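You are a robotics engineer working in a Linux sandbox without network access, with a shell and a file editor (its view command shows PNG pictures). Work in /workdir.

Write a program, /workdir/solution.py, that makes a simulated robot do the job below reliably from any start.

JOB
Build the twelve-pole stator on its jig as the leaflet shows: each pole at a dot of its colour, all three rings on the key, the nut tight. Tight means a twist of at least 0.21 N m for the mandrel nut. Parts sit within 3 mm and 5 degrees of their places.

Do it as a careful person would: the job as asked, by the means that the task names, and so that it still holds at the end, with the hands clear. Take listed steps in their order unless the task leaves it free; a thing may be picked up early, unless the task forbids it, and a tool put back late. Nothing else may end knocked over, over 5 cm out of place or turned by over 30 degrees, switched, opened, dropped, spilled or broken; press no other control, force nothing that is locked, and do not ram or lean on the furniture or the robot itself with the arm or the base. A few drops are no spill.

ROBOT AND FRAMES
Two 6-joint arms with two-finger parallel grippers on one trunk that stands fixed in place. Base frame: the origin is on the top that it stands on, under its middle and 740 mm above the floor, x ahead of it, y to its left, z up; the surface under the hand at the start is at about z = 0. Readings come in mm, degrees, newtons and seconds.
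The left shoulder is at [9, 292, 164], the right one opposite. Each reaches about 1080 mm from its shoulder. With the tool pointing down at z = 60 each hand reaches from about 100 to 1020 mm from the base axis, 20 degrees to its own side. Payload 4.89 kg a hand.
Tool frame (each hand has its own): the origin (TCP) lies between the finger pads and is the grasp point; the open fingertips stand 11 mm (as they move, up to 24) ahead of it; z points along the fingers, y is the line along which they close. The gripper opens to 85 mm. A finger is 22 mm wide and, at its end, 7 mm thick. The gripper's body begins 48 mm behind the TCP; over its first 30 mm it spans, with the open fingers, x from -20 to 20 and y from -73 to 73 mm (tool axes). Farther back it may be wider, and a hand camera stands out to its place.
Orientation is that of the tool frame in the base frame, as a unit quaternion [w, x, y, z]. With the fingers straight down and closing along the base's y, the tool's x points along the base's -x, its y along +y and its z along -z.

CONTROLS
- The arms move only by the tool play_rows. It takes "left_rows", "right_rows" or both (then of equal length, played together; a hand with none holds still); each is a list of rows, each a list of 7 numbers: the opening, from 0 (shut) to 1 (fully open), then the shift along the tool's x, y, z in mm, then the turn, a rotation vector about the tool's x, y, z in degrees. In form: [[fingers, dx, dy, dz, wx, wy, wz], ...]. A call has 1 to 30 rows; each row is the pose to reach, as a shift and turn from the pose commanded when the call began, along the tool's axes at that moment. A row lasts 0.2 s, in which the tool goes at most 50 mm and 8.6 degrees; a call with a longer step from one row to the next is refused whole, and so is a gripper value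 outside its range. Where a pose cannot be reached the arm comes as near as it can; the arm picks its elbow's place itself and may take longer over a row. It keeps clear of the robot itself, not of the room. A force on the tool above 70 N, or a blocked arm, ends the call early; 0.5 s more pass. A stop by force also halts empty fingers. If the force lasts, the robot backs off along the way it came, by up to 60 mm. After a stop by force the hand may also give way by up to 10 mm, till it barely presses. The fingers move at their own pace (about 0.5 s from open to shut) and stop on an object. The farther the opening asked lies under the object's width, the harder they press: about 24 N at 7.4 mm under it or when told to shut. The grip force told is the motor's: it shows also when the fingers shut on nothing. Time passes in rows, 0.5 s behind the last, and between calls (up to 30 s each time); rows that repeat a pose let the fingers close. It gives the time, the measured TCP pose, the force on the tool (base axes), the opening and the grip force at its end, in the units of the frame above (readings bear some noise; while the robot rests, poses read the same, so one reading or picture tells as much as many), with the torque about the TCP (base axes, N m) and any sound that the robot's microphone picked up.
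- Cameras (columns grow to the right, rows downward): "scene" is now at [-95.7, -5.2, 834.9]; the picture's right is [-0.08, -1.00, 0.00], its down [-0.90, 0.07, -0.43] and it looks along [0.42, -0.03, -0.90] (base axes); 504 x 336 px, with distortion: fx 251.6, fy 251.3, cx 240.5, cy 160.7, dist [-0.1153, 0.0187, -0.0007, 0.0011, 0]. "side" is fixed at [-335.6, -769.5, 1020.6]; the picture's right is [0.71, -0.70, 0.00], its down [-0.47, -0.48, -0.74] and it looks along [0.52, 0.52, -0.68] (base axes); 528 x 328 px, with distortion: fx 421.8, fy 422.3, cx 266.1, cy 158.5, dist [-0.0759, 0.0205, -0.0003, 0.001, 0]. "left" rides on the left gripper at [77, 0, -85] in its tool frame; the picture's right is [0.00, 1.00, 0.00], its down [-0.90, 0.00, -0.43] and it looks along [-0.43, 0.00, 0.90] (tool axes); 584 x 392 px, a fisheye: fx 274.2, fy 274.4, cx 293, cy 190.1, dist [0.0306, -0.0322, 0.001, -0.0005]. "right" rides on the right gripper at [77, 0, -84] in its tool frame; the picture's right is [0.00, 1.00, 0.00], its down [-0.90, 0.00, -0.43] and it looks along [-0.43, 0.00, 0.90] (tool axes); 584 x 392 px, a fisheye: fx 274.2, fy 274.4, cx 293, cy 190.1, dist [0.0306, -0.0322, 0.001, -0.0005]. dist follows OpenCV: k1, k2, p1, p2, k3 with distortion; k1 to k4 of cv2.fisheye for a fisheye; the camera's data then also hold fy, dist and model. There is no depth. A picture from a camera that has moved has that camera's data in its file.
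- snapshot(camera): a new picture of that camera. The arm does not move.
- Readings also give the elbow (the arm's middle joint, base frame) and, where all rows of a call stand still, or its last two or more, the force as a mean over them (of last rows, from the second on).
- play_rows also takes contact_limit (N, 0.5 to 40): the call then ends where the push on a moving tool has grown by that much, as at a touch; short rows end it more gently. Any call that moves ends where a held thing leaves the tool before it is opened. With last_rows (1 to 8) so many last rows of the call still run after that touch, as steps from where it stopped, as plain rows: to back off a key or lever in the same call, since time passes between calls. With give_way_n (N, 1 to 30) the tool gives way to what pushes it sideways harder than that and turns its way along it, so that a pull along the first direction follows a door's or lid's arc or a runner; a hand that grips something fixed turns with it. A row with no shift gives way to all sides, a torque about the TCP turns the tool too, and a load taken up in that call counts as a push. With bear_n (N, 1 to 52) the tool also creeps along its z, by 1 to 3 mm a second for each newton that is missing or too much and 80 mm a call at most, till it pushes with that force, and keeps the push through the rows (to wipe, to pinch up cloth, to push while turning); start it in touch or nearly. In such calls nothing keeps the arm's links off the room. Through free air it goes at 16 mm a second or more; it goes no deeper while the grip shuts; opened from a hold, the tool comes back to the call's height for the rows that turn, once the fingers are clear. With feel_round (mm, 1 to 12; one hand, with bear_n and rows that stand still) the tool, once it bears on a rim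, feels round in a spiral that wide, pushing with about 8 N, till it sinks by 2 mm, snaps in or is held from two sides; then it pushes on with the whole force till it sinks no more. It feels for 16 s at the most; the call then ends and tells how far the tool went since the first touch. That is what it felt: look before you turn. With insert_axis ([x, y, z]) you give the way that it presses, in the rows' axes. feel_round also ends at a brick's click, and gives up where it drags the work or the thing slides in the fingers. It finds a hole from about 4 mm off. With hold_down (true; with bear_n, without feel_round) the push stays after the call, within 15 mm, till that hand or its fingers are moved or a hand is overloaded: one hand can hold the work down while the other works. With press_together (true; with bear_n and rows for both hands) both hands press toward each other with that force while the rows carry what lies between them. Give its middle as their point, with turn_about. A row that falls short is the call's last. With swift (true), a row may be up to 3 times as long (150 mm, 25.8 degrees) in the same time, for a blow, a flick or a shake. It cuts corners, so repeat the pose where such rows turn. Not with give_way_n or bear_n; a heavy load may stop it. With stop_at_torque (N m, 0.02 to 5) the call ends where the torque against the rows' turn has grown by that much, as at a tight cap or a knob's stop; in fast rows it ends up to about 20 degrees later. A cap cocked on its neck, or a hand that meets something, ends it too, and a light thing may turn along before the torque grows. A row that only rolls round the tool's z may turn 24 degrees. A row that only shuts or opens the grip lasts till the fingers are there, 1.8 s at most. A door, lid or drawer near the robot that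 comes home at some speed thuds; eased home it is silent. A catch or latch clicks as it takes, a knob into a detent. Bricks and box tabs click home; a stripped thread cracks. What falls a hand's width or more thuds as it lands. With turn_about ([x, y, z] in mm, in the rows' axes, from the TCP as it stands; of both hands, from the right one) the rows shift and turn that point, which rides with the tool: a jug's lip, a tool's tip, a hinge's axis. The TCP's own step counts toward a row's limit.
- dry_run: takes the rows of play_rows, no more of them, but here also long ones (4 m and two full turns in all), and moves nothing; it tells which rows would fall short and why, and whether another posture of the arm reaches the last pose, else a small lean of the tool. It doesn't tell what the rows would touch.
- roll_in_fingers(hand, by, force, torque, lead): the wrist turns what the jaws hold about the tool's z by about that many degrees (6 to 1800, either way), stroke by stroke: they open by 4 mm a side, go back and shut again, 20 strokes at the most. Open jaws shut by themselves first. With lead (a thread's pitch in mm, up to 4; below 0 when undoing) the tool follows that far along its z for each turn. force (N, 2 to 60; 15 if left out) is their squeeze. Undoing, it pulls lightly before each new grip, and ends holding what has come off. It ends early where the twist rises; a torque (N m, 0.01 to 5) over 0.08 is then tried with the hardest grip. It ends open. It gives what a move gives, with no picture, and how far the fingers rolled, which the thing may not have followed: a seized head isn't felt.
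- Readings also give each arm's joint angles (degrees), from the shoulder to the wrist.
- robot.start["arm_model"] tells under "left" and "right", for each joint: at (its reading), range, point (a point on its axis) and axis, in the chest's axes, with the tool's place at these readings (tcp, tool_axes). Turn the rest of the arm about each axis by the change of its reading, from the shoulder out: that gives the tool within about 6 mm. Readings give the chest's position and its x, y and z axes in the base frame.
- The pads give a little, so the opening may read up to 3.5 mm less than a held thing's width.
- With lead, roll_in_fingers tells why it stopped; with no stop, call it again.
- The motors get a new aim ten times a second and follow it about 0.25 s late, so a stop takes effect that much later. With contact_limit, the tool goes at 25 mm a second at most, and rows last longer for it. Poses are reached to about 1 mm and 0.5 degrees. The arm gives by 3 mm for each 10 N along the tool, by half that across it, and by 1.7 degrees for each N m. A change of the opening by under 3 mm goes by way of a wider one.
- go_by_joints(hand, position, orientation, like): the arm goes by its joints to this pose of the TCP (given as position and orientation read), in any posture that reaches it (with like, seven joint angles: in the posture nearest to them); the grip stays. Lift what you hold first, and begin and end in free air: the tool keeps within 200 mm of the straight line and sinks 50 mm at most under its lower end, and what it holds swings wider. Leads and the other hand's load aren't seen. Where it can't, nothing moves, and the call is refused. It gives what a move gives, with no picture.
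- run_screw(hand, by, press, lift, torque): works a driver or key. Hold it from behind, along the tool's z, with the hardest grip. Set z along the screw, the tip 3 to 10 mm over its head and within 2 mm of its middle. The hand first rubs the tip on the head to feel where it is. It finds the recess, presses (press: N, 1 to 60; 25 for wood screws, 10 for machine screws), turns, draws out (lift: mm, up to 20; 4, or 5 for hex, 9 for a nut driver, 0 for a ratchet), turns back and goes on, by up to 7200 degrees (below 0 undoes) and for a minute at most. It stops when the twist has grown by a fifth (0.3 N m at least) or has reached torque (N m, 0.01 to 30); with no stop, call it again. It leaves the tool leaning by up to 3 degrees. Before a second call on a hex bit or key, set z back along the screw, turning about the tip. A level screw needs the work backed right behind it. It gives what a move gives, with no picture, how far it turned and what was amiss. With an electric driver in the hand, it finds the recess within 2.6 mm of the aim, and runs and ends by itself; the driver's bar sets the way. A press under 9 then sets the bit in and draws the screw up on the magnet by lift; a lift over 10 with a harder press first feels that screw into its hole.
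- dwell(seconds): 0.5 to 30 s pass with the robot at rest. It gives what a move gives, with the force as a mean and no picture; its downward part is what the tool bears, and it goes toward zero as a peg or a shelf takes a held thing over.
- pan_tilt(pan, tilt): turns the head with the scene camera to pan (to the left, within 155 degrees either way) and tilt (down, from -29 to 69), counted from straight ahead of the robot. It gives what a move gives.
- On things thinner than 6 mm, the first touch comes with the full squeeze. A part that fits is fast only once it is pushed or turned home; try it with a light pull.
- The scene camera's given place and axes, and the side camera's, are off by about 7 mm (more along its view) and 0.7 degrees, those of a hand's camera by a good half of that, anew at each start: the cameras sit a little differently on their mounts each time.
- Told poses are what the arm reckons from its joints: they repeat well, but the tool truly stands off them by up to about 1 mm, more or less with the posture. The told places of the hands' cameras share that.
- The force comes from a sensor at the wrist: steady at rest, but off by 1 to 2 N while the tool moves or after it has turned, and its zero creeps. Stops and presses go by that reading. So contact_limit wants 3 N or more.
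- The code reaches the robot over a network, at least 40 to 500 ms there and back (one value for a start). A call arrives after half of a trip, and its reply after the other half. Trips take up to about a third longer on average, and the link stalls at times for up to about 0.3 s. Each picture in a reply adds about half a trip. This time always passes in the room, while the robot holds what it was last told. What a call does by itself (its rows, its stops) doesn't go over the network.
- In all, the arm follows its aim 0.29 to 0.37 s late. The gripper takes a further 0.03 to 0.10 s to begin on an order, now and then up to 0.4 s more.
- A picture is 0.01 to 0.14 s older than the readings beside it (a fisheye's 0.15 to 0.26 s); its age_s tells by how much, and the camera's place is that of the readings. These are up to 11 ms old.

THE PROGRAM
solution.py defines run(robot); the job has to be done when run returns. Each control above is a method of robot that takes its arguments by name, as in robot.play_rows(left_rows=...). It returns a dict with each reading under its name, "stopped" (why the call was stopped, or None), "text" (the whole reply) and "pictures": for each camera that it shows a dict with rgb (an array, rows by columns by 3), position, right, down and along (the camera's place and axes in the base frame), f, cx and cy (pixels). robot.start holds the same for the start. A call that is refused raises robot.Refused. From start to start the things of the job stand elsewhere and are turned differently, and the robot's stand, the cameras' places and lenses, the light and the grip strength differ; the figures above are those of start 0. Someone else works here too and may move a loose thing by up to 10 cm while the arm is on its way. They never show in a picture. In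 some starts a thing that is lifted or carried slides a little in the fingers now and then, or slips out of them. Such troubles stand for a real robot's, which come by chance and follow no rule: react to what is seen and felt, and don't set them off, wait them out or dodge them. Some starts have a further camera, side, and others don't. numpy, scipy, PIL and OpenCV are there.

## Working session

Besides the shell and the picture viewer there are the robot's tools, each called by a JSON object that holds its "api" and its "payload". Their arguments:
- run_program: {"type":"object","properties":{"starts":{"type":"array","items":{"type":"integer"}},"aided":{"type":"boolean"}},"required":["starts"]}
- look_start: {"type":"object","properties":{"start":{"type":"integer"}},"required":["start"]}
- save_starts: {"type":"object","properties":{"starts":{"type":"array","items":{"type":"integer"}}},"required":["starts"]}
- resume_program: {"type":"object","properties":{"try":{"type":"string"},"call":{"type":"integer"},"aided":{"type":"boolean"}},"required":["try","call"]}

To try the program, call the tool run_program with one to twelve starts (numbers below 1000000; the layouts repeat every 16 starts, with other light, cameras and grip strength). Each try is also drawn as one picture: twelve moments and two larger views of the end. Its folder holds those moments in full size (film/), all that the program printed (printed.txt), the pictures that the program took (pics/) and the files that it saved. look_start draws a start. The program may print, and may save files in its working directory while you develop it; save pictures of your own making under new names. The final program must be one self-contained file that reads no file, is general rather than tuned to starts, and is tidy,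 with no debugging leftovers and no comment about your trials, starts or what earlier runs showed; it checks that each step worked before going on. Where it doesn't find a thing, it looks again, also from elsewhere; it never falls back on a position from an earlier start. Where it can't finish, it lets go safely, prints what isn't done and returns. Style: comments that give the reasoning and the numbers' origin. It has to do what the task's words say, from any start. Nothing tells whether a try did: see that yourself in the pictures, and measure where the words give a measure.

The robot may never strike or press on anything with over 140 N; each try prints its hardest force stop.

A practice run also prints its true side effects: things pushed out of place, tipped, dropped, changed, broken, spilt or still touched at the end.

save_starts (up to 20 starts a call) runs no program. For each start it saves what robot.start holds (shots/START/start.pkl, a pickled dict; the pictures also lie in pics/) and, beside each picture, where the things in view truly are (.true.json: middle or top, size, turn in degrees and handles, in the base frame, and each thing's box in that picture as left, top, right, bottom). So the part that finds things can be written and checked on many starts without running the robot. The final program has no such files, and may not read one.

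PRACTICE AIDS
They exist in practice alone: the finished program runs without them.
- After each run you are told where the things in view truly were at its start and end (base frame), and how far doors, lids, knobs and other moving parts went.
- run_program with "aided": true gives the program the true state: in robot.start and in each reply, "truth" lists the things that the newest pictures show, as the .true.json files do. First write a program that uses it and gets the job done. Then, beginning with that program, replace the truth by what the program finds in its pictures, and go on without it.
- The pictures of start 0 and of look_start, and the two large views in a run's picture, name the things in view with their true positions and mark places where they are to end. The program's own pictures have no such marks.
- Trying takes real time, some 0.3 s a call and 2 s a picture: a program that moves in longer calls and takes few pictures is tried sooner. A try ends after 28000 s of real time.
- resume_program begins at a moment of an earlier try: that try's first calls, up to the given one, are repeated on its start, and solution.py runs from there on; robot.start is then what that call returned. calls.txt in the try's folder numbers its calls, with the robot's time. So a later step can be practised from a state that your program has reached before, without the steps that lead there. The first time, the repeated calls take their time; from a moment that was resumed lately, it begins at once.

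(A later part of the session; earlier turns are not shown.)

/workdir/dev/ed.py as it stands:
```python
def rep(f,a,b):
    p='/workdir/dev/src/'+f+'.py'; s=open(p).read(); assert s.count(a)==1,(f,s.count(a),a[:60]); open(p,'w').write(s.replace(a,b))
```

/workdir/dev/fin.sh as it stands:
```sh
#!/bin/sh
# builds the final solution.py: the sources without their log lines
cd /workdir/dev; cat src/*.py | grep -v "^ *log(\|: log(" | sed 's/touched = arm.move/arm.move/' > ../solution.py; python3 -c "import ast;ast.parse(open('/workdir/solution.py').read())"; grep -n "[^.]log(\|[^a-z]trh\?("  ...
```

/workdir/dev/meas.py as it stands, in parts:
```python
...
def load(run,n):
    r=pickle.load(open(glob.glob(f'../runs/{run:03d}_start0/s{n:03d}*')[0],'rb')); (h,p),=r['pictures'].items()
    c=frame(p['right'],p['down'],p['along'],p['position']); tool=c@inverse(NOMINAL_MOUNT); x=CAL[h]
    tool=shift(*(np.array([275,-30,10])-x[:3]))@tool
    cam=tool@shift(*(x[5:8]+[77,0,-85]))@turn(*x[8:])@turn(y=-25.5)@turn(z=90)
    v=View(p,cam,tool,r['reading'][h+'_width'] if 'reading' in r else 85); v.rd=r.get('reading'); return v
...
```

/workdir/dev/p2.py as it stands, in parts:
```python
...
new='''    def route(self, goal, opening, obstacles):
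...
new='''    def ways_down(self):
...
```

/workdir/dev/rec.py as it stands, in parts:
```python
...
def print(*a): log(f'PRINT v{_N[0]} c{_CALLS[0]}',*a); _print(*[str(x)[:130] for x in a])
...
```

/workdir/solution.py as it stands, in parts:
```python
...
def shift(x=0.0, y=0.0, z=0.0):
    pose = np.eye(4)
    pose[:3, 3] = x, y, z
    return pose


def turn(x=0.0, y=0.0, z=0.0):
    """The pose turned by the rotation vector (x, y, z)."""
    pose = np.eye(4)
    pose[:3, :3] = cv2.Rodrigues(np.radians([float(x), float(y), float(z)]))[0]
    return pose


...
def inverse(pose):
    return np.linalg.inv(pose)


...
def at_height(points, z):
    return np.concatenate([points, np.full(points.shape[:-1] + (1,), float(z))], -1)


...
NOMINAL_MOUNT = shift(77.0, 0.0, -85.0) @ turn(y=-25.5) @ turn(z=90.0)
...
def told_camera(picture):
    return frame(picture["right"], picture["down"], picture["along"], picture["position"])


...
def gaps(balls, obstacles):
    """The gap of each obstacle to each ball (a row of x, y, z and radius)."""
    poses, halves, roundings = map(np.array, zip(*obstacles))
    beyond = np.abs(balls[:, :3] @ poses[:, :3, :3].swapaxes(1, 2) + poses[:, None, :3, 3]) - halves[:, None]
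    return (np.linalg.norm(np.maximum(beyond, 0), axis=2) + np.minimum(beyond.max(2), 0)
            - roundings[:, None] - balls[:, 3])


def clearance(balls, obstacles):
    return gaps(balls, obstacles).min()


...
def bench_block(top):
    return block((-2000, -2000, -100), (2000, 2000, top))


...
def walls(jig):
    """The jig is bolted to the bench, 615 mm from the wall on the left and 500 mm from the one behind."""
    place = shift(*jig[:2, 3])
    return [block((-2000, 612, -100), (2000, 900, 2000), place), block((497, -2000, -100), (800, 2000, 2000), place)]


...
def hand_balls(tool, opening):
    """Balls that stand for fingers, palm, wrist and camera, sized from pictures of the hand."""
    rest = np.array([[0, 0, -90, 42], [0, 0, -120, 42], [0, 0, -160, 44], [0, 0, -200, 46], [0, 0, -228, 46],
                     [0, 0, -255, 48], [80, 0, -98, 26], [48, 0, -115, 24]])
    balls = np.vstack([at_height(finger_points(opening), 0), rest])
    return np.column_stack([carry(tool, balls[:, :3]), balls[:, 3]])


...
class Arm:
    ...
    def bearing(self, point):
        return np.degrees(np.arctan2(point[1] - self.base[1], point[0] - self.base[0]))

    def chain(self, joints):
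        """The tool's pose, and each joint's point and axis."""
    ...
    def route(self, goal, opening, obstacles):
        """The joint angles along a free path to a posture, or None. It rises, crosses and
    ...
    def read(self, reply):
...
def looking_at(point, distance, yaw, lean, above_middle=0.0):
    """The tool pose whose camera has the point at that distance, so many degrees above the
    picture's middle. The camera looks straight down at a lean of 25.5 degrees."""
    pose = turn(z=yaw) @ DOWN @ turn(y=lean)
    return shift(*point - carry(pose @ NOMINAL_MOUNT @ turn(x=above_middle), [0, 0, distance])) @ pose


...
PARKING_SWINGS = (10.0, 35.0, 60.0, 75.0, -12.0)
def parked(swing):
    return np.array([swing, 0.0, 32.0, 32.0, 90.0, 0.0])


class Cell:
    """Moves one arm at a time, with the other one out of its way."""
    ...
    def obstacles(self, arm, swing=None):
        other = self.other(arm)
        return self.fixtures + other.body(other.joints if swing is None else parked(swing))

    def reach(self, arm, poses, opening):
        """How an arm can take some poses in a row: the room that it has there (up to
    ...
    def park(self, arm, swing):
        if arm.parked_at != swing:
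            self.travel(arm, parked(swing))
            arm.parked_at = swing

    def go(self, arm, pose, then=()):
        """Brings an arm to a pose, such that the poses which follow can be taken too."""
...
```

{"api": "save_starts", "payload": {"starts": [127]}}

```text
shots/127: start.pkl, pics/000_scene.true.json, pics/000_right.true.json, pics/000_left.true.json, pics/000_side.true.json
```

```bash
cd /workdir/dev && cat tg.py; cat > u11.py <<'E'
import sys,json,pickle; sys.path.insert(0,'/workdir')
from solution import *
np.set_printoptions(precision=1,suppress=True,linewidth=170)
class R:
    start=pickle.load(open('/workdir/shots/127/start.pkl','rb'))
    class Refused(Exception): pass
c=Cell(R); L,Rr=c.arms
c.jig=L.jig=Rr.jig=shift(275,20)@turn(z=180); c.fixtures+=walls(c.jig)
for a in c.arms: a.can_follow=lambda *a,**k: True
j=json.load(open('/workdir/runs/032_start127/pics/929_right.json'))
tool=told_camera(j)@inverse(NOMINAL_MOUNT)
room,goal,sw=c.reach(Rr,[tool],85); print(room,goal,sw)
L.joints=parked(sw)
for s in PARKING_SWINGS:
    Rr.joints=parked(s); Rr.pose=Rr.chain(Rr.joints)[0]
    path=Rr.route(goal,85,c.obstacles(Rr))
    body=L.body(L.joints)
    def g(jt):
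        tool,links=Rr.links(jt)
        rest=np.vstack([at_height(np.linspace(a,b,12),r) for a,b,r in links[2:]])
        return min(clearance(hand_balls(tool,85),body),clearance(rest,body))
    print(s,len(path),np.array([g(p) for p in path]).round())
E
OMP_NUM_THREADS=1 python3 u11.py
```

```text
from dbg import *
import json
class R: pass
def setup(s):
    r=R(); r.start=pickle.load(open(f'../shots/{s}/start.pkl','rb')); j=Job(r); c=j.cell
    c.jig=shift(*{2:(225,-30),13:(225,-30),8:(275,20),10:(275,20),15:(275,20)}.get(s,(275,-30)))@turn(z=180); c.fixtures+=walls(c.jig)
    for a in c.arms: a.jig=c.jig; a.joints=parked(10.); a.parked_at=10.
    th={}
    for f in glob.glob(f'../shots/{s}/pics/*.true.json'):
        for t in json.load(open(f))['things']: th[(t['name'],tuple(t['centre']))]=t
    for t in th.values():
        p=Part.__new__(Part); p.name,p.pose=true_pose(t); p.shape=SHAPES[p.name]
        if t['tilt']>30: p.pose=shift(283.5,92.9,20)@turn(z=84)@turn(y=56)@shift(z=-20.7)
        j.bench.parts.append(p)
    return j
if __name__=='__main__':
  for s in map(int,sys.argv[1:]):
    j=setup(s); b=j.bench; t0=time.time()
    for p in b.parts:
        t=time.time(); pl=next(b.plans(p,b.arms_for(p.middle),STEPS[p.name]),None)
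        if pl is None: print(s,p.name,p.middle,'NONE',round(time.time()-t,1)); continue
        a,g=pl
        if slant(g.pose)>1 or not g.fit_to_build or g.opening-g.width<10 or time.time()-t>5: print(s,p.name,p.middle,a.hand,g.pose[:3,3],round(slant(g.pose)),round(slant(p.pose@g.pose)),g.width,g.opening,g.fit_to_build,round(time.time()-t,1))
    print(s,'time',round(time.time()-t0))
20.0 [ 67.7  23.5 101.8 128.6  85.  -57.5] 10.0
10.0 24 [284. 261. 236. 212. 187. 163. 144. 133. 110.  81.  55.  29.  19.  29.  51.  78. 107.  91.  65.  45.  41.  40.  37.  35.]
35.0 20 [207. 180. 155. 133. 108.  83.  62.  44.  28.  32.  56.  89. 126. 124. 114.  90.  66.  48.  38.  35.]
60.0 19 [210. 176. 145. 116.  89.  65.  46.  30.  18.  12.  27.  53.  51.  50.  49.  44.  46.  41.  35.]
75.0 20 [243. 204. 166. 127.  93.  65.  46.  32.  27.  24.  25.  30.  39.  42.  39.  45.  41.  40.  37.  35.]
-12.0 28 [403. 394. 376. 357. 335. 311. 286. 261. 237. 216. 199. 179. 148. 115.  84.  60.  49.  57.  76.  98. 122.  99.  69.  45.  41.  40.  37.  35.]
```

```bash
cd /workdir/dev && cat > near.py <<'E'

# ---- dev only
def run(robot):
    np.set_printoptions(precision=1,suppress=True,linewidth=170)
    c=Cell(robot); L,R=c.arms
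    c.jig=L.jig=R.jig=shift(275,20)@turn(z=180); c.fixtures+=walls(c.jig)
    j={"position": [194.5, 126.9, 168.4], "right": [-0.816, -0.578, -0.0009], "down": [-0.4933, 0.6956, 0.5223], "along": [-0.3013, 0.4266, -0.8528]}
    tool=told_camera(j)@inverse(NOMINAL_MOUNT); tool[:3,:3]=Rotation.from_matrix(tool[:3,:3]).as_matrix()
    c.park(L,10.0)
    for s in (10.0,35.0,60.0,75.0):
        c.park(R,s)
        try:
            c.go(R,tool); print(s,'fine')
        except Setback as e:
            print(s,e); print(R.reply['text'][:1500])
            for cam in ('scene','side','left','right'): robot.snapshot(camera=cam)
            body=L.body(L.joints); t,links=R.links(R.joints)
            rest=np.vstack([at_height(np.linspace(a,b,12),r) for a,b,r in links[2:]])
            print(gaps(hand_balls(t,85),body).min(1)); print(gaps(rest,body).reshape(len(body),-1,12).min(2))
            c.go(R,tool)
E
cat final_032.py near.py > ../solution.py
```

```text
(no output)
```

{"api": "run_program", "payload": {"starts": [127], "aided": true}}

```text
start 127: the program crashed; ended at 52 s after 32 calls; force stops 0; side effects: none; picture: runs/034_start127/film.png
truly, at the start (base frame, mm): slotted hub middle [392.0, 147.0, 10.0], turned -95.0 degrees; red pole middle [291.0, -220.0, 25.0], turned -172.0 degrees; yellow pole middle [433.0, 292.0, 21.0], turned 142.0 degrees; blue pole middle [160.0, 173.0, 21.0], turned 91.0 degrees; red pole middle [106.0, 17.0, 21.0], turned 134.0 degrees; yellow pole middle [307.0, 193.0, 25.0], turned 180.0 degrees; blue pole middle [216.0, -279.0, 25.0], turned 162.0 degrees; red pole middle [253.0, 180.0, 25.0], turned 126.0 degrees; yellow pole middle [307.0, 255.0, 25.0], turned 180.0 degrees; blue pole middle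 [285.0, -274.0, 25.0], turned -161.0 degrees; red pole middle [379.0, 316.0, 21.0], turned -1.0 degrees; yellow pole middle [40.0, -157.0, 21.0], turned 72.0 degrees; blue pole middle [287.0, -144.0, 25.0], turned -138.0 degrees; locking flange middle [448.0, 22.0, 9.0], turned 136.0 degrees; star ring middle [410.0, -136.0, 5.0], turned 58.0 degrees; terminal ring middle [414.0, -244.0, 9.0], turned -64.0 degrees
truly, at the end (base frame, mm): slotted hub middle [392.0, 147.0, 10.0], turned -95.0 degrees; red pole middle [291.0, -220.0, 25.0], turned -172.0 degrees; yellow pole middle [433.0, 292.0, 21.0], turned 142.0 degrees; blue pole middle [160.0, 173.0, 21.0], turned 91.0 degrees; red pole middle [106.0, 17.0, 21.0], turned 134.0 degrees; yellow pole middle [307.0, 193.0, 25.0], turned 180.0 degrees; blue pole middle [216.0, -279.0, 25.0], turned 162.0 degrees; red pole middle [253.0, 180.0, 25.0], turned 126.0 degrees; yellow pole middle [307.0, 255.0, 25.0], turned 180.0 degrees; blue pole middle [285.0, -274.0, 25.0], turned -161.0 degrees; red pole middle [379.0, 316.0, 21.0], turned -1.0 degrees; yellow pole middle [40.0, -157.0, 21.0], turned 72.0 degrees; blue pole middle [287.0, -144.0, 25.0], turned -138.0 degrees; locking flange middle [448.0, 22.0, 9.0], turned 136.0 degrees; star ring middle [410.0, -136.0, 5.0], turned 58.0 degrees; terminal ring middle [414.0, -244.0, 9.0], turned -64.0 degrees
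10.0 fine
35.0 fine
60.0 fine
Traceback (most recent call last):
  File "solution.py", line 2257, in run
    c.park(R,s)
    ~~~~~~^^^^^
  File "solution.py", line 1371, in park
    self.travel(arm, parked(swing))
    ~~~~~~~~~~~^^^^^^^^^^^^^^^^^^^^
  File "solution.py", line 1365, in travel
    arm.confirm(path[first:first + 20] + list(then if first + 20 >= len(path) else ()))
    ~~~~~~~~~~~^^^^^^^^^^^^^^^^^^^^^^^^^^^^^^^^^^^^^^^^^^^^^^^^^^^^^^^^^^^^^^^^^^^^^^^^
  File "solution.py", line 1266, in confirm
    raise Unreachable(f"the {self.hand} arm would meet the robot")
<run_path>.Unreachable: the right arm would meet the robot
```

```bash
cd /workdir/dev && python3 - <<'E'
s=open('near.py').read()
s=s.replace('''    c.park(L,10.0)
    for s in (10.0,35.0,60.0,75.0):
        c.park(R,s)
''','''    k=%s
    top=told_camera(k)@inverse(NOMINAL_MOUNT); top[:3,:3]=Rotation.from_matrix(top[:3,:3]).as_matrix()
    for s in (75.0,60.0,-12.0):
        c.go(L,top); c.park(R,s)
'''%{k:v for k,v in __import__('json').load(open('/workdir/runs/032_start127/pics/918_left.json')).items() if k in('position','right','down','along')})
open('near.py','w').write(s)
E
cat final_032.py near.py > ../solution.py
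```

```text
(no output)
```

{"api": "run_program", "payload": {"starts": [127], "aided": true}}

```text
start 127: the program crashed; ended at 26 s after 17 calls; force stops 0; side effects: none; picture: runs/035_start127/film.png
truly, at the start (base frame, mm): slotted hub middle [392.0, 147.0, 10.0], turned -95.0 degrees; red pole middle [291.0, -220.0, 25.0], turned -172.0 degrees; yellow pole middle [433.0, 292.0, 21.0], turned 142.0 degrees; blue pole middle [160.0, 173.0, 21.0], turned 91.0 degrees; red pole middle [106.0, 17.0, 21.0], turned 134.0 degrees; yellow pole middle [307.0, 193.0, 25.0], turned 180.0 degrees; blue pole middle [216.0, -279.0, 25.0], turned 162.0 degrees; red pole middle [253.0, 180.0, 25.0], turned 126.0 degrees; yellow pole middle [307.0, 255.0, 25.0], turned 180.0 degrees; blue pole middle [285.0, -274.0, 25.0], turned -161.0 degrees; red pole middle [379.0, 316.0, 21.0], turned -1.0 degrees; yellow pole middle [40.0, -157.0, 21.0], turned 72.0 degrees; blue pole middle [287.0, -144.0, 25.0], turned -138.0 degrees; locking flange middle [448.0, 22.0, 9.0], turned 136.0 degrees; star ring middle [410.0, -136.0, 5.0], turned 58.0 degrees; terminal ring middle [414.0, -244.0, 9.0], turned -64.0 degrees
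truly, at the end (base frame, mm): slotted hub middle [392.0, 147.0, 10.0], turned -95.0 degrees; red pole middle [291.0, -220.0, 25.0], turned -172.0 degrees; yellow pole middle [433.0, 292.0, 21.0], turned 142.0 degrees; blue pole middle [160.0, 173.0, 21.0], turned 91.0 degrees; red pole middle [106.0, 17.0, 21.0], turned 134.0 degrees; yellow pole middle [307.0, 193.0, 25.0], turned 180.0 degrees; blue pole middle [216.0, -279.0, 25.0], turned 162.0 degrees; red pole middle [253.0, 180.0, 25.0], turned 126.0 degrees; yellow pole middle [307.0, 255.0, 25.0], turned 180.0 degrees; blue pole middle [285.0, -274.0, 25.0], turned -161.0 degrees; red pole middle [379.0, 316.0, 21.0], turned -1.0 degrees; yellow pole middle [40.0, -157.0, 21.0], turned 72.0 degrees; blue pole middle [287.0, -144.0, 25.0], turned -138.0 degrees; locking flange middle [448.0, 22.0, 9.0], turned 136.0 degrees; star ring middle [410.0, -136.0, 5.0], turned 58.0 degrees; terminal ring middle [414.0, -244.0, 9.0], turned -64.0 degrees
w: [138.1, 333.0, 573.0]
right_position: [9.9, -88.1, 678.6]
right_orientation: [0.001, -0.608, 0.794, -0.001]
right_wrist_force: [0.5, -1.6, -0.6]
right_mean force: [-0.7, -2.08, -0.27]
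right_moment: [0.25, 0.12, 0.08]
right_width: 85.2
right_grasp_force: 0.1
right_joint angles: [75.2, -0.1, 0.0, 32.3, 32.2, 90.2, 0.3]
right_elbow: [52.8, -418.9, 589.0]
right joints allow a turn about the tool's z of: [170.0, -170.0]
chest position: [-0.1, 0.0, 163.9]
chest axes: [[1.0, 0.0, 0.0], [0.0, 1.0, 0.0], [0.0, 0.0, 1.0]]
head pan, tilt: [-5.4, 61.5]
[741.4 631.9 541.5 308.5 283.  418.  318.2 313.8 294.7]
[[687.4 697.  857.  893.8 968.5 830.7]
 [688.1 697.8 786.7 821.3 851.  711. ]
 [528.1 537.8 655.5 695.  771.3 635.8]
 [556.1 565.8 558.  502.1 474.6 337.2]
 [655.6 540.6 532.  479.4 452.2 314.3]
 [802.2 707.6 699.  521.8 521.6 418.3]
 [918.8 683.2 663.2 396.1 396.  332. ]
 [858.6 677.2 641.3 395.3 395.3 330.6]
 [726.7 584.3 561.3 367.  366.8 296. ]]
Traceback (most recent call last):
  File "solution.py", line 2260, in run
    c.go(R,tool); print(s,'fine')
    ~~~~^^^^^^^^
  File "solution.py", line 1388, in go
    self.travel(arm, joints, pose, then)
    ~~~~~~~~~~~^^^^^^^^^^^^^^^^^^^^^^^^^
  File "solution.py", line 1365, in travel
    arm.confirm(path[first:first + 20] + list(then if first + 20 >= len(path) else ()))
    ~~~~~~~~~~~^^^^^^^^^^^^^^^^^^^^^^^^^^^^^^^^^^^^^^^^^^^^^^^^^^^^^^^^^^^^^^^^^^^^^^^^
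  File "solution.py", line 1266, in confirm
    raise Unreachable(f"the {self.hand} arm would meet the robot")
<run_path>.Unreachable: the right arm would meet the robot

During handling of the above exception, another exception occurred:

Traceback (most recent call last):
  File "solution.py", line 2267, in run
    c.go(R,tool)
    ~~~~^^^^^^^^
  File "solution.py", line 1388, in go
    self.travel(arm, joints, pose, then)
    ~~~~~~~~~~~^^^^^^^^^^^^^^^^^^^^^^^^^
  File "solution.py", line 1365, in travel
    arm.confirm(path[first:first + 20] + list(then if first + 20 >= len(path) else ()))
    ~~~~~~~~~~~^^^^^^^^^^^^^^^^^^^^^^^^^^^^^^^^^^^^^^^^^^^^^^^^^^^^^^^^^^^^^^^^^^^^^^^^
  File "solution.py", line 1266, in confirm
    raise Unreachable(f"the {self.hand} arm would meet the robot")
<run_path>.Unreachable: the right arm would meet the robot
```

```bash
cd /workdir/dev && cp final_032.py ../solution.py && cat >> u11.py <<'E'
    k=int(np.argmin([g(p) for p in path[:14]])); t,links=Rr.links(path[k])
    rest=np.vstack([at_height(np.linspace(a,b,12),r) for a,b,r in links[2:]])
    G=gaps(rest,body).reshape(len(body),-1,12).min(2); H=gaps(hand_balls(t,85),body)
    print('  row',k+1,t[:3,3],'hand',H.min(1),'ball',H.min(0).argmin()-H.shape[1],'links',G.min(1))
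for a in PARKING_SWINGS:
    print(a,[round(Rr.room(parked(a),85,L.body(parked(b))[3:]+[bench_block(-500)])) for b in PARKING_SWINGS],[round(clearance(hand_balls(Rr.chain(parked(a))[0],85),L.body(parked(b)))) for b in PARKING_SWINGS])
E
OMP_NUM_THREADS=1 python3 u11.py
```

```text
20.0 [ 67.7  23.5 101.8 128.6  85.  -57.5] 10.0
10.0 24 [284. 261. 236. 212. 187. 163. 144. 133. 110.  81.  55.  29.  19.  29.  51.  78. 107.  91.  65.  45.  41.  40.  37.  35.]
  row 13 [349.5 114.7 365.2] hand [431.3 353.6 291.7 221.7 246.4 285.  263.  150.   18.8] ball -3 links [529.8 431.3 384.9 255.6 239.4 320.9 297.6 215.2  91.6]
35.0 20 [207. 180. 155. 133. 108.  83.  62.  44.  28.  32.  56.  89. 126. 124. 114.  90.  66.  48.  38.  35.]
  row 9 [295.8 102.7 391.4] hand [435.7 348.7 276.3 187.8 201.8 261.  232.3 137.6  28.2] ball -3 links [534.  428.5 376.3 222.6 208.4 296.5 283.7 215.6  88.2]
60.0 19 [210. 176. 145. 116.  89.  65.  46.  30.  18.  12.  27.  53.  51.  50.  49.  44.  46.  41.  35.]
  row 10 [158.9 169.8 388.7] hand [370.4 265.4 185.9  76.8  64.5 164.4 210.2 165.5  12.5] ball -3 links [463.4 340.4 293.4  76.9  69.9 187.  275.6 220.3  80.6]
75.0 20 [243. 204. 166. 127.  93.  65.  46.  32.  27.  24.  25.  30.  39.  42.  39.  45.  41.  40.  37.  35.]
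  row 10 [117.1 180.6 380. ] hand [348.3 240.1 163.2  39.4  23.9 146.3 226.1 196.7  50.8] ball -5 links [444.  318.  270.2  38.8  36.3 165.2 281.2 220.  101.1]
-12.0 28 [403. 394. 376. 357. 335. 311. 286. 261. 237. 216. 199. 179. 148. 115.  84.  60.  49.  57.  76.  98. 122.  99.  69.  45.  41.  40.  37.  35.]
  row 14 [451.6  26.6 404.6] hand [555.5 479.5 420.7 352.5 354.  385.7 319.8 204.1 115.3] ball -3 links [590.5 562.2 429.6 369.5 351.7 404.2 330.2 240.4 134.8]
10.0 [53, 53, 53, 53, 53] [307, 220, 273, 308, 413]
35.0 [53, 53, 53, 53, 53] [236, 106, 134, 163, 301]
60.0 [53, 53, 43, 53, 53] [246, 136, 43, 76, 265]
75.0 [53, 53, 53, 53, 53] [283, 188, 60, 74, 300]
-12.0 [53, 53, 53, 53, 53] [424, 354, 401, 429, 535]
```

```bash
cd /workdir/dev && python3 - <<'E'
from ed import rep
rep('g_cell','''    def travel(self, arm, joints, pose=None, then=()):
        """Plays a free path to a posture; each stretch is first put to the robot as a dry run."""
        postures = arm.route(joints, max(arm.opening, arm.asked_opening), self.obstacles(arm))
''','''    def route(self, arm, joints):
        """The robot halts an arm that passes within some 25 mm of the other one. So from its elbow
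        outward the other arm gets a berth of 40 mm more, if the path's two ends allow that."""
        other, opening, obstacles = self.other(arm), max(arm.opening, arm.asked_opening), self.obstacles(arm)
        berth = [(to_box, half, rounding + 40) for to_box, half, rounding in other.body(other.joints)[4:]]
        for end in (arm.joints, joints):
            room = min(LEAST_ROOM, arm.room(end, opening, obstacles))
            berth = [box for box in berth if arm.room(end, opening, [box]) >= room]
        return arm.route(joints, opening, obstacles + berth) or arm.route(joints, opening, obstacles)

    def travel(self, arm, joints, pose=None, then=()):
        """Plays a free path to a posture; each stretch is first put to the robot as a dry run."""
        postures = self.route(arm, joints)
''')
rep('f_arm','''needed = min(12.0, *(self.room''','''needed = min(LEAST_ROOM, *(self.room''')
rep('f_arm','''OPEN_BENCH = np''','''LEAST_ROOM = 12.0       # along a path: twice what the arm's model may be off by
OPEN_BENCH = np''')
E
sh fin.sh; cat > u12.py <<'E'
import sys,json,pickle,time; sys.path.insert(0,'/workdir')
from solution import *
np.set_printoptions(precision=1,suppress=True,linewidth=170)
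class R:
    start=pickle.load(open('/workdir/shots/127/start.pkl','rb'))
    class Refused(Exception): pass
c=Cell(R)
c.jig=shift(275,20)@turn(z=180); c.fixtures+=walls(c.jig)
for a in c.arms: a.can_follow=lambda *a,**k: True; a.jig=c.jig
rng=np.random.default_rng(int(sys.argv[1])); n=0; same=0; T=[0,0]
while n<70:
    a=c.arms[rng.integers(2)]; o=c.other(a); p=np.array([rng.uniform(-20,480),rng.uniform(-430,380),20])
    tool=looking_at(p,rng.choice([160,160,330]),a.bearing(p)+rng.choice([45,-45,0]),-6,10)
    r=c.reach(a,[tool],85)
    if not r or r[0]<15: continue
    n+=1; _,goal,sw=r; o.joints=parked(sw); s=rng.choice(PARKING_SWINGS); start=parked(s)
    if rng.random()<.5: start,goal=goal,start
    a.joints=start; a.pose=a.chain(start)[0]; body=o.body(o.joints)[3:]
    def g(jt):
        tool,links=a.links(jt)
        rest=np.vstack([at_height(np.linspace(u,v,12),r) for u,v,r in links[2:]])
        return min(clearance(hand_balls(tool,85),body),clearance(rest,body))
    t0=time.time(); old=a.route(goal,85,c.obstacles(a)); t1=time.time(); new=c.route(a,goal); t2=time.time(); T[0]+=t1-t0; T[1]+=t2-t1
    f=lambda P: None if P is None else (len(P),round(min(map(g,P))))
    if f(old)==f(new) and old and f(old)[1]>30: same+=1
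    else: print(a.hand,p,s,sw,'ends',round(g(start)),round(g(goal)),f(old),f(new),round(t2-t1,1))
print(same,T)
E
OMP_NUM_THREADS=1 python3 u12.py 1 > /tmp/a1 & OMP_NUM_THREADS=1 python3 u12.py 2 > /tmp/a2; wait; cat /tmp/a1 /tmp/a2
```

```text
left [  47.  -103.5   20. ] 35.0 10.0 ends 66 236 (21, 29) (20, 54) 0.4
left [ 250.6 -205.7   20. ] 10.0 10.0 ends 307 96 (17, 26) (20, 73) 0.2
left [ 120.9 -255.7   20. ] 75.0 35.0 ends 188 31 (25, 28) (25, 28) 4.2
left [ 190.6 -344.2   20. ] 75.0 35.0 ends 188 68 (33, 28) (33, 28) 3.7
right [375.6 185.   20. ] 60.0 10.0 ends 246 105 (19, 42) (20, 103) 0.4
right [127.6 256.1  20. ] -12.0 10.0 ends 37 406 (26, 38) (25, 78) 0.4
right [282.8 222.9  20. ] 60.0 10.0 ends 246 95 (18, 13) (22, 89) 0.4
left [ 235.2 -313.4   20. ] -12.0 10.0 ends 52 406 (26, 20) (26, 73) 0.4
left [   3.  -288.4   20. ] 75.0 -12.0 ends 17 300 None None 2.2
left [ 322.6 -303.4   20. ] 10.0 10.0 ends 142 307 (26, 41) (29, 101) 0.5
left [ 356.7 -156.3   20. ] 10.0 10.0 ends 105 307 (15, 35) (18, 82) 0.2
right [437.7 112.9  20. ] 75.0 10.0 ends 111 283 (20, 41) (20, 115) 0.4
left [ 300.  -392.3   20. ] 10.0 10.0 ends 115 307 (27, 30) (32, 67) 0.5
left [ 353.  -327.3   20. ] -12.0 10.0 ends 406 102 (24, 38) (26, 60) 0.7
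right [  5.8 240.4  20. ] -12.0 60.0 ends 224 74 (25, 10) (27, 74) 0.8
left [ 116.6 -197.9   20. ] -12.0 35.0 ends 285 41 (29, 41) (28, 41) 0.4
left [200.  -92.7  20. ] 35.0 10.0 ends 236 108 (19, 41) (19, 74) 0.2
left [ 110.4 -113.    20. ] 75.0 10.0 ends 72 283 (19, 36) (20, 65) 0.3
52 [12.916802644729614, 29.42936396598816]
right [129.2 229.5  20. ] 10.0 35.0 ends 220 43 (24, 32) (29, 43) 0.6
right [404.6  92.   20. ] 60.0 10.0 ends 246 268 (21, 31) (23, 157) 0.5
right [229.  130.9  20. ] 75.0 10.0 ends 120 283 (21, 17) (26, 120) 0.4
right [428.9 246.5  20. ] 35.0 10.0 ends 236 244 (21, 15) (26, 124) 0.5
left [ 281.9 -338.8   20. ] 10.0 10.0 ends 307 101 (27, 21) (30, 89) 0.6
left [ 393.7 -340.6   20. ] 10.0 10.0 ends 307 198 (27, 41) (25, 63) 0.2
left [ 200.3 -185.1   20. ] 10.0 10.0 ends 307 75 (24, 19) (23, 58) 0.3
left [ 460.9 -381.9   20. ] -12.0 10.0 ends 406 114 (27, 38) (31, 56) 1.1
left [ 290.4 -117.6   20. ] 60.0 10.0 ends 246 173 (21, 40) (24, 170) 0.5
right [ 38.8 353.9  20. ] -12.0 60.0 ends 25 224 (29, 34) (30, 49) 0.4
left [ 466.4 -213.1   20. ] 35.0 10.0 ends 104 236 (19, 13) (20, 84) 0.3
right [115.2 149.   20. ] 75.0 10.0 ends 283 41 (20, 17) (21, 41) 0.2
left [291.5 -30.9  20. ] 60.0 10.0 ends 235 246 (20, 50) (20, 90) 0.3
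left [  69.6 -181.5   20. ] 35.0 10.0 ends 53 236 (15, 39) (18, 54) 0.2
left [ 189.5 -213.4   20. ] 60.0 10.0 ends 29 246 (28, 29) (28, 29) 0.4
right [ 91.7 220.6  20. ] 75.0 60.0 ends 63 60 (31, 19) (31, 19) 5.3
right [ 26.  161.2  20. ] 35.0 10.0 ends 40 236 (15, 40) (19, 41) 0.2
right [348.6  72.1  20. ] 75.0 10.0 ends 241 283 (22, 44) (24, 157) 0.5
52 [12.858201503753662, 27.299152374267578]
```

```bash
cd /workdir/dev && cp ../solution.py final_033.py && python3 - <<'E'
s=open('near.py').read()
i=s.index("        except Setback as e:")
s=s[:i]+"        except Setback as e:\n            print(s,e)\n"
s=s.replace("(75.0,60.0,-12.0)","(75.0,60.0,35.0,10.0,-12.0)")
open('near.py','w').write(s)
E
cat final_033.py near.py > ../solution.py; cd ..; python3 - <<'E'
import glob,json,os
import numpy as np
for s,lo in ((125,128),):
    fs=sorted(glob.glob(f'runs/032_start{s}/pics/*.json'),key=lambda f:int(os.path.basename(f).split('_')[0]))
    fs=[f for f in fs if not os.path.basename(f).startswith('000')]
    for i,f in enumerate(fs):
        if lo-18<i<lo+24:
            j=json.load(open(f)); p=np.array(j['position']); a=np.array(j['along']); q=p-a*(p[2]-20)/a[2]
            print(i,os.path.basename(f)[:-5],p.round(),q.round()[:2])
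E
```

```text
111 936_right [224. -31. 217.] [239.   1.]
112 942_right [224. -31. 216.] [222. -65.]
113 950_right [225. -30. 217.] [196. -11.]
114 954_right [225. -31. 217.] [196. -11.]
115 960_right [224. -31. 217.] [239.   1.]
116 973_left [ -35. -186.  170.] [  23. -255.]
117 979_left [  47. -192.  169.] [ -23. -251.]
118 985_left [  74. -203.  183.] [   0. -230.]
119 999_left [308. -12. 208.] [222.  10.]
120 1015_left [224. -31. 216.] [191. -22.]
121 1019_left [224. -31. 216.] [191. -22.]
122 1023_left [224. -31. 217.] [191. -22.]
123 1030_left [225. -31. 216.] [210. -62.]
124 1036_left [ 204. -288.  173.] [ 285. -335.]
125 1042_left [ 283. -266.  174.] [ 237. -347.]
126 1048_left [ 328. -293.  188.] [ 252. -317.]
127 1060_left [206.  54. 207.] [183. -32.]
128 1077_left [225. -30. 217.] [215. -64.]
129 1081_left [225. -30. 217.] [215. -64.]
130 1085_left [225. -30. 216.] [215. -64.]
131 1089_left [172.   3. 203.] [60. -6.]
132 1093_left [189. -81. 180.] [65. 23.]
133 1099_left [202.  33. 134.] [109.   2.]
134 1112_left [ 251. -129.  191.] [213.  12.]
135 1133_left [ 170. -231.  160.] [ 243. -275.]
136 1139_left [ 250. -212.  160.] [ 205. -285.]
137 1145_left [ 288. -225.  164.] [ 227. -257.]
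138 1156_left [302. -30. 212.] [209. -31.]
139 1206_left [ 170. -230.  158.] [ 242. -274.]
140 1212_left [ 250. -211.  158.] [ 206. -282.]
141 1218_left [ 295. -282.  163.] [ 229. -263.]
142 1229_left [301. -31. 213.] [209. -31.]
143 1247_left [224. -31. 216.] [189. -31.]
144 1251_left [224. -31. 216.] [189. -31.]
145 1257_left [224. -31. 216.] [219. -64.]
146 1267_right [ 377. -170.  152.] [378. -90.]
147 1273_right [ 320. -110.  152.] [ 400. -112.]
148 1279_right [305. -92. 149.] [ 365. -107.]
149 1293_right [ 375. -131.  329.] [393. -46.]
150 1297_right [ 360. -115.  329.] [ 444. -100.]
151 1300_right [ 380. -172.  153.] [382. -90.]
```

{"api": "run_program", "payload": {"starts": [127], "aided": true}}

```text
start 127: the program ran to its end; ended at 174 s after 100 calls; force stops 0; side effects: none; picture: runs/036_start127/film.png
truly, at the start (base frame, mm): slotted hub middle [392.0, 147.0, 10.0], turned -95.0 degrees; red pole middle [291.0, -220.0, 25.0], turned -172.0 degrees; yellow pole middle [433.0, 292.0, 21.0], turned 142.0 degrees; blue pole middle [160.0, 173.0, 21.0], turned 91.0 degrees; red pole middle [106.0, 17.0, 21.0], turned 134.0 degrees; yellow pole middle [307.0, 193.0, 25.0], turned 180.0 degrees; blue pole middle [216.0, -279.0, 25.0], turned 162.0 degrees; red pole middle [253.0, 180.0, 25.0], turned 126.0 degrees; yellow pole middle [307.0, 255.0, 25.0], turned 180.0 degrees; blue pole middle [285.0, -274.0, 25.0], turned -161.0 degrees; red pole middle [379.0, 316.0, 21.0], turned -1.0 degrees; yellow pole middle [40.0, -157.0, 21.0], turned 72.0 degrees; blue pole middle [287.0, -144.0, 25.0], turned -138.0 degrees; locking flange middle [448.0, 22.0, 9.0], turned 136.0 degrees; star ring middle [410.0, -136.0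, 5.0], turned 58.0 degrees; terminal ring middle [414.0, -244.0, 9.0], turned -64.0 degrees
truly, at the end (base frame, mm): slotted hub middle [392.0, 147.0, 10.0], turned -95.0 degrees; red pole middle [291.0, -220.0, 25.0], turned -172.0 degrees; yellow pole middle [433.0, 292.0, 21.0], turned 142.0 degrees; blue pole middle [160.0, 173.0, 21.0], turned 91.0 degrees; red pole middle [106.0, 17.0, 21.0], turned 134.0 degrees; yellow pole middle [307.0, 193.0, 25.0], turned 180.0 degrees; blue pole middle [216.0, -279.0, 25.0], turned 162.0 degrees; red pole middle [253.0, 180.0, 25.0], turned 126.0 degrees; yellow pole middle [307.0, 255.0, 25.0], turned 180.0 degrees; blue pole middle [285.0, -274.0, 25.0], turned -161.0 degrees; red pole middle [379.0, 316.0, 21.0], turned -1.0 degrees; yellow pole middle [40.0, -157.0, 21.0], turned 72.0 degrees; blue pole middle [287.0, -144.0, 25.0], turned -138.0 degrees; locking flange middle [448.0, 22.0, 9.0], turned 136.0 degrees; star ring middle [410.0, -136.0, 5.0], turned 58.0 degrees; terminal ring middle [414.0, -244.0, 9.0], turned -64.0 degrees
75.0 fine
60.0 fine
35.0 fine
10.0 fine
-12.0 fine
```

```bash
cd /workdir && cp dev/final_033.py solution.py; python3 - <<'E'
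from PIL import Image
ns=[1133,1139,1145,1156,1206,1212,1218,1229]
W=Image.new('RGB',(440*4,440*2))
for i,n in enumerate(ns):
    im=Image.open(f'/workdir/runs/032_start125/pics/{n}_left.png')
    cy=142 if i%4<2 else 225
    W.paste(im.crop((293-100,cy-100,293+100,cy+100)).resize((440,440),Image.LANCZOS).point(lambda v:min(255,int(255*(v/255)**0.65))),(440*(i%4),440*(i//4)))
W.save('/workdir/pics/s125_flange.png')
E
```

```text
(no output)
```

View /workdir/pics/s125_flange.png

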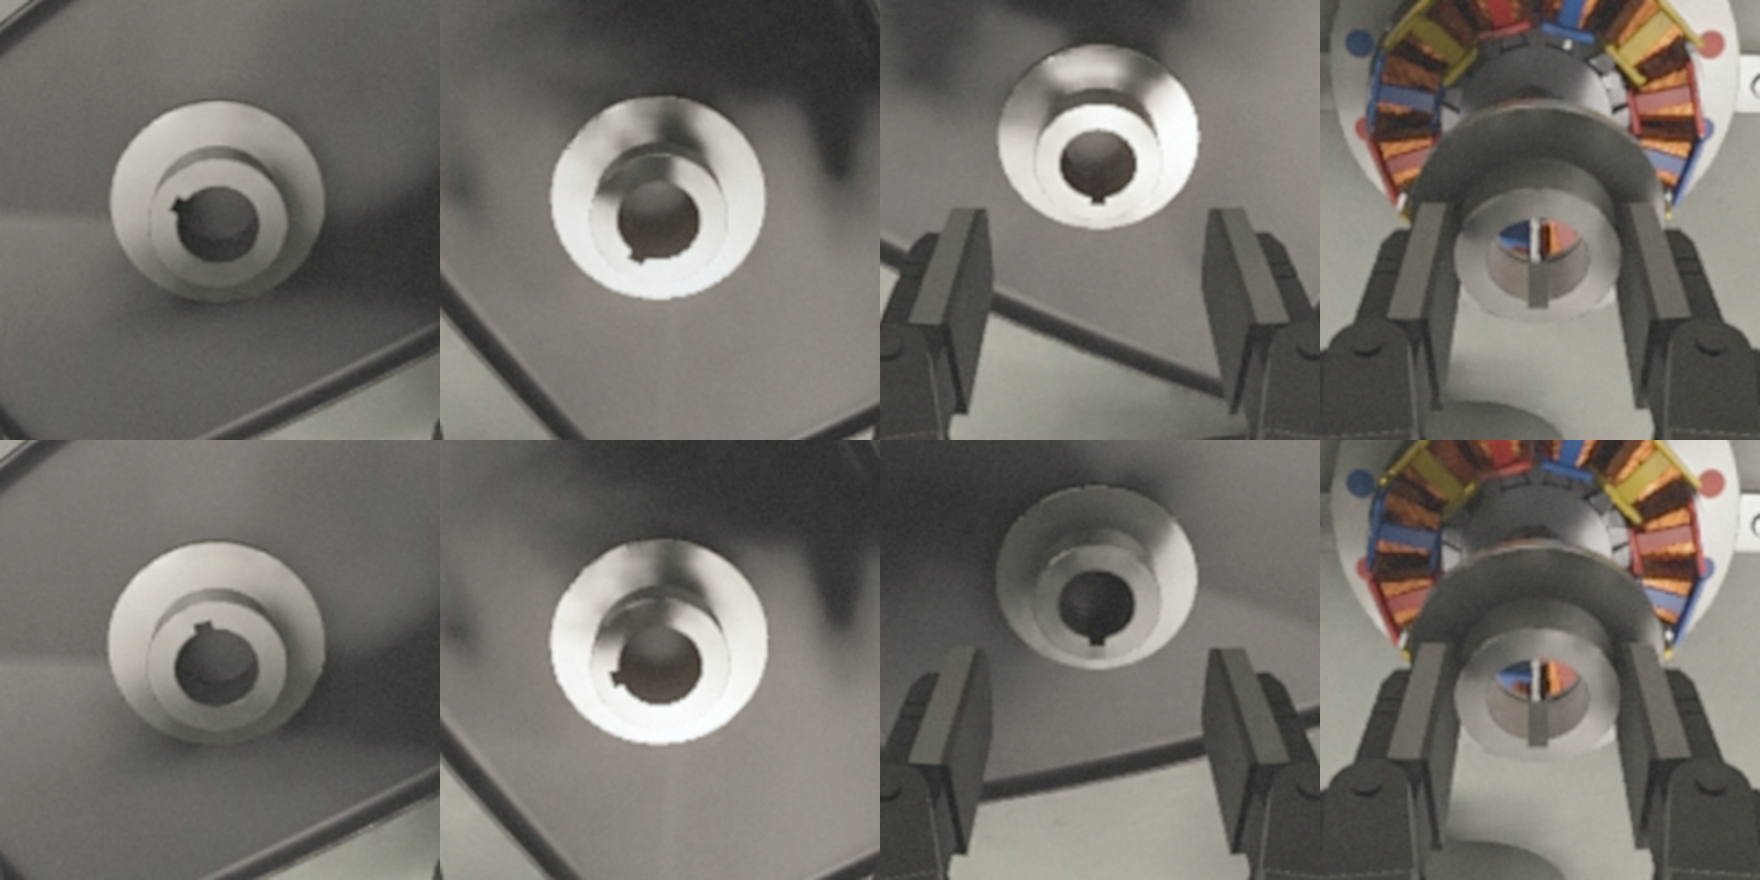

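```bash
cd /workdir && awk '$4=="snapshot"{n++} n>=139 && n<=143 {printf "%s:%s(%.1f) ", $1, substr($4,1,4), $2-p; if($4=="snapshot") print ""} {p=$2}' runs/032_start125/calls.txt; echo; grep -h -A9 "INSPECT.* flange" runs/031_start1{13,16,19,22}/log.txt | grep "lower" | cut -c1-150
```

```text
1092:snap(0.3) 
1093:play(3.8) 1094:play(2.7) 1095:play(2.5) 1096:play(2.0) 1097:play(1.5) 1098:play(2.7) 1099:play(3.0) 1100:play(2.3) 1101:play(1.5) 1102:play(2.7) 1103:play(1.9) 1104:play(1.5) 1105:play(1.8) 1106:play(2.7) 1107:play(1.8) 1108:play(1.7) 1109:play(1.7) 1110:play(2.8) 1111:play(1.5) 1112:play(1.5) 1113:play(2.0) 1114:play(2.7) 1115:play(1.6) 1116:play(1.5) 1117:play(2.2) 1118:play(2.7) 1119:play(1.5) 1120:play(1.6) 1121:play(2.1) 1122:play(2.8) 1123:play(1.5) 1124:play(1.5) 1125:play(1.6) 1126:play(1.5) 1127:play(1.3) 1128:dry_(2.0) 1129:dry_(0.3) 1130:play(3.4) 1131:go_b(1.1) 1132:play(2.7) 1133:play(4.1) 1134:play(1.7) 1135:play(1.8) 1136:dry_(4.5) 1137:dry_(0.4) 1138:play(5.0) 1139:dry_(0.2) 1140:play(3.2) 1141:snap(0.2) 
1142:dry_(0.5) 1143:dry_(0.4) 1144:play(4.9) 1145:dry_(0.3) 1146:play(1.3) 1147:snap(0.3) 
1148:dry_(5.2) 1149:dry_(0.3) 1150:dry_(0.4) 1151:play(4.9) 1152:go_b(1.2) 1153:snap(0.2) 
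1154:play(2.3) 1155:play(3.1) 1156:play(1.7) 1157:play(1.3) 1158:play(1.6) 1159:dry_(0.2) 1160:dry_(0.4) 1161:dry_(0.3) 1162:play(3.3) 1163:go_b(1.1) 1164:snap(0.3) 
1165:play(3.5) 1166:play(2.8) 1167:play(2.9) 1168:play(2.3) 1169:play(2.2) 1170:play(2.3) 1171:dry_(0.3) 1172:dry_(0.4) 1173:dry_(0.3) 1174:play(3.1) 1175:go_b(1.1) 1176:play(3.5) 1177:play(1.6) 1178:dry_(0.3) 1179:dry_(0.3) 1180:play(3.4) 
  lower False 75.0 [ 0.54  0.32  0.35  0.11 -0.11  0.26] [-0.31  0.22 -1.08] 34.0
  lower False 65.0 [ 0.24  0.02  0.05  0.11 -0.11  0.26] [ 0.33  0.27 -1.15] 34.0
  lower False 43.3 [ 0.24  0.22  0.03  0.11 -0.11  0.26] [ 0.16 -0.28 -1.39] 34.0
  lower False 36.3 [ 0.04  0.12  2.63  0.11 -0.11  0.26] [-1.02  1.63  5.48] 34.0
  lower False 75.0 [-0.35  0.09 -0.23  0.    0.11  0.18] [ 0.6   0.18 -1.12] 34.0
  lower False 65.0 [ 0.05 -0.01  0.07  0.    0.11  0.18] [-0.36  0.04 -1.15] 34.0
  lower False 42.8 [-0.25 -0.01  0.18  0.    0.11  0.18] [ 0.33  0.25 -1.48] 34.0
  lower True 35.8 [-0.35  0.09  1.48  0.    0.11  0.18] [-0.2 -0.7  0.6] 34.0
  lower False 75.0 [ 0.08 -0.12 -0.27 -0.11  0.11  0.19] [ 0.06 -0.62 -0.73] 34.0
  lower False 65.0 [ 0.18 -0.32 -0.47 -0.11  0.11  0.19] [-0.13  0.15 -1.11] 34.0
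  lower False 43.5 [ 0.58  0.08  0.25 -0.11  0.11  0.19] [-2.11 -0.52 -0.25] 34.0
  lower False 36.5 [ 0.31 -0.02  2.35 -0.11  0.23  0.19] [-2.18 -1.58  5.68] 34.0
  lower False 75.0 [ 0.05 -0.25 -0.17 -0.    0.    0.13] [ 0.21 -0.03 -1.16] 34.0
  lower False 65.0 [-0.15 -0.25 -0.37 -0.    0.    0.13] [-0.11 -0.19 -1.54] 34.0
  lower False 43.2 [-0.15 -0.05  0.14 -0.    0.    0.13] [-0.08  0.29 -1.23] 34.0
```

```bash
cd /workdir && diff dev/final_032.py solution.py; awk 'length>120' solution.py; tail -12 solution.py
```

```text
1037a1038
> LEAST_ROOM = 12.0       # along a path: twice what the arm's model may be off by
1186c1187
<         needed = min(12.0, *(self.room(joints, opening, obstacles) - 1 for joints in ends))
---
>         needed = min(LEAST_ROOM, *(self.room(joints, opening, obstacles) - 1 for joints in ends))
1354a1356,1365
>     def route(self, arm, joints):
>         """The robot halts an arm that passes within some 25 mm of the other one. So from its elbow
>         outward the other arm gets a berth of 40 mm more, if the path's two ends allow that."""
>         other, opening, obstacles = self.other(arm), max(arm.opening, arm.asked_opening), self.obstacles(arm)
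>         berth = [(to_box, half, rounding + 40) for to_box, half, rounding in other.body(other.joints)[4:]]
>         for end in (arm.joints, joints):
>             room = min(LEAST_ROOM, arm.room(end, opening, obstacles))
>             berth = [box for box in berth if arm.room(end, opening, [box]) >= room]
>         return arm.route(joints, opening, obstacles + berth) or arm.route(joints, opening, obstacles)
> 
1357c1368
<         postures = arm.route(joints, max(arm.opening, arm.asked_opening), self.obstacles(arm))
---
>         postures = self.route(arm, joints)
                print(f"withdrawing: {setback}")


def run(robot):
    job = Job(robot)
    try:
        job.build()
    except (Setback, Impasse, robot.Refused) as reason:
        print(f"Stopped: {reason}.")
    job.withdraw()
    left = [f"{len(seats)} x {name}" + " pole" * (name in POLE_COLOURS) for name, seats in job.to_do.items() if seats]
    print("Not built in: " + ", ".join(left) if left else "The stator is built and its nut is tight.")
```

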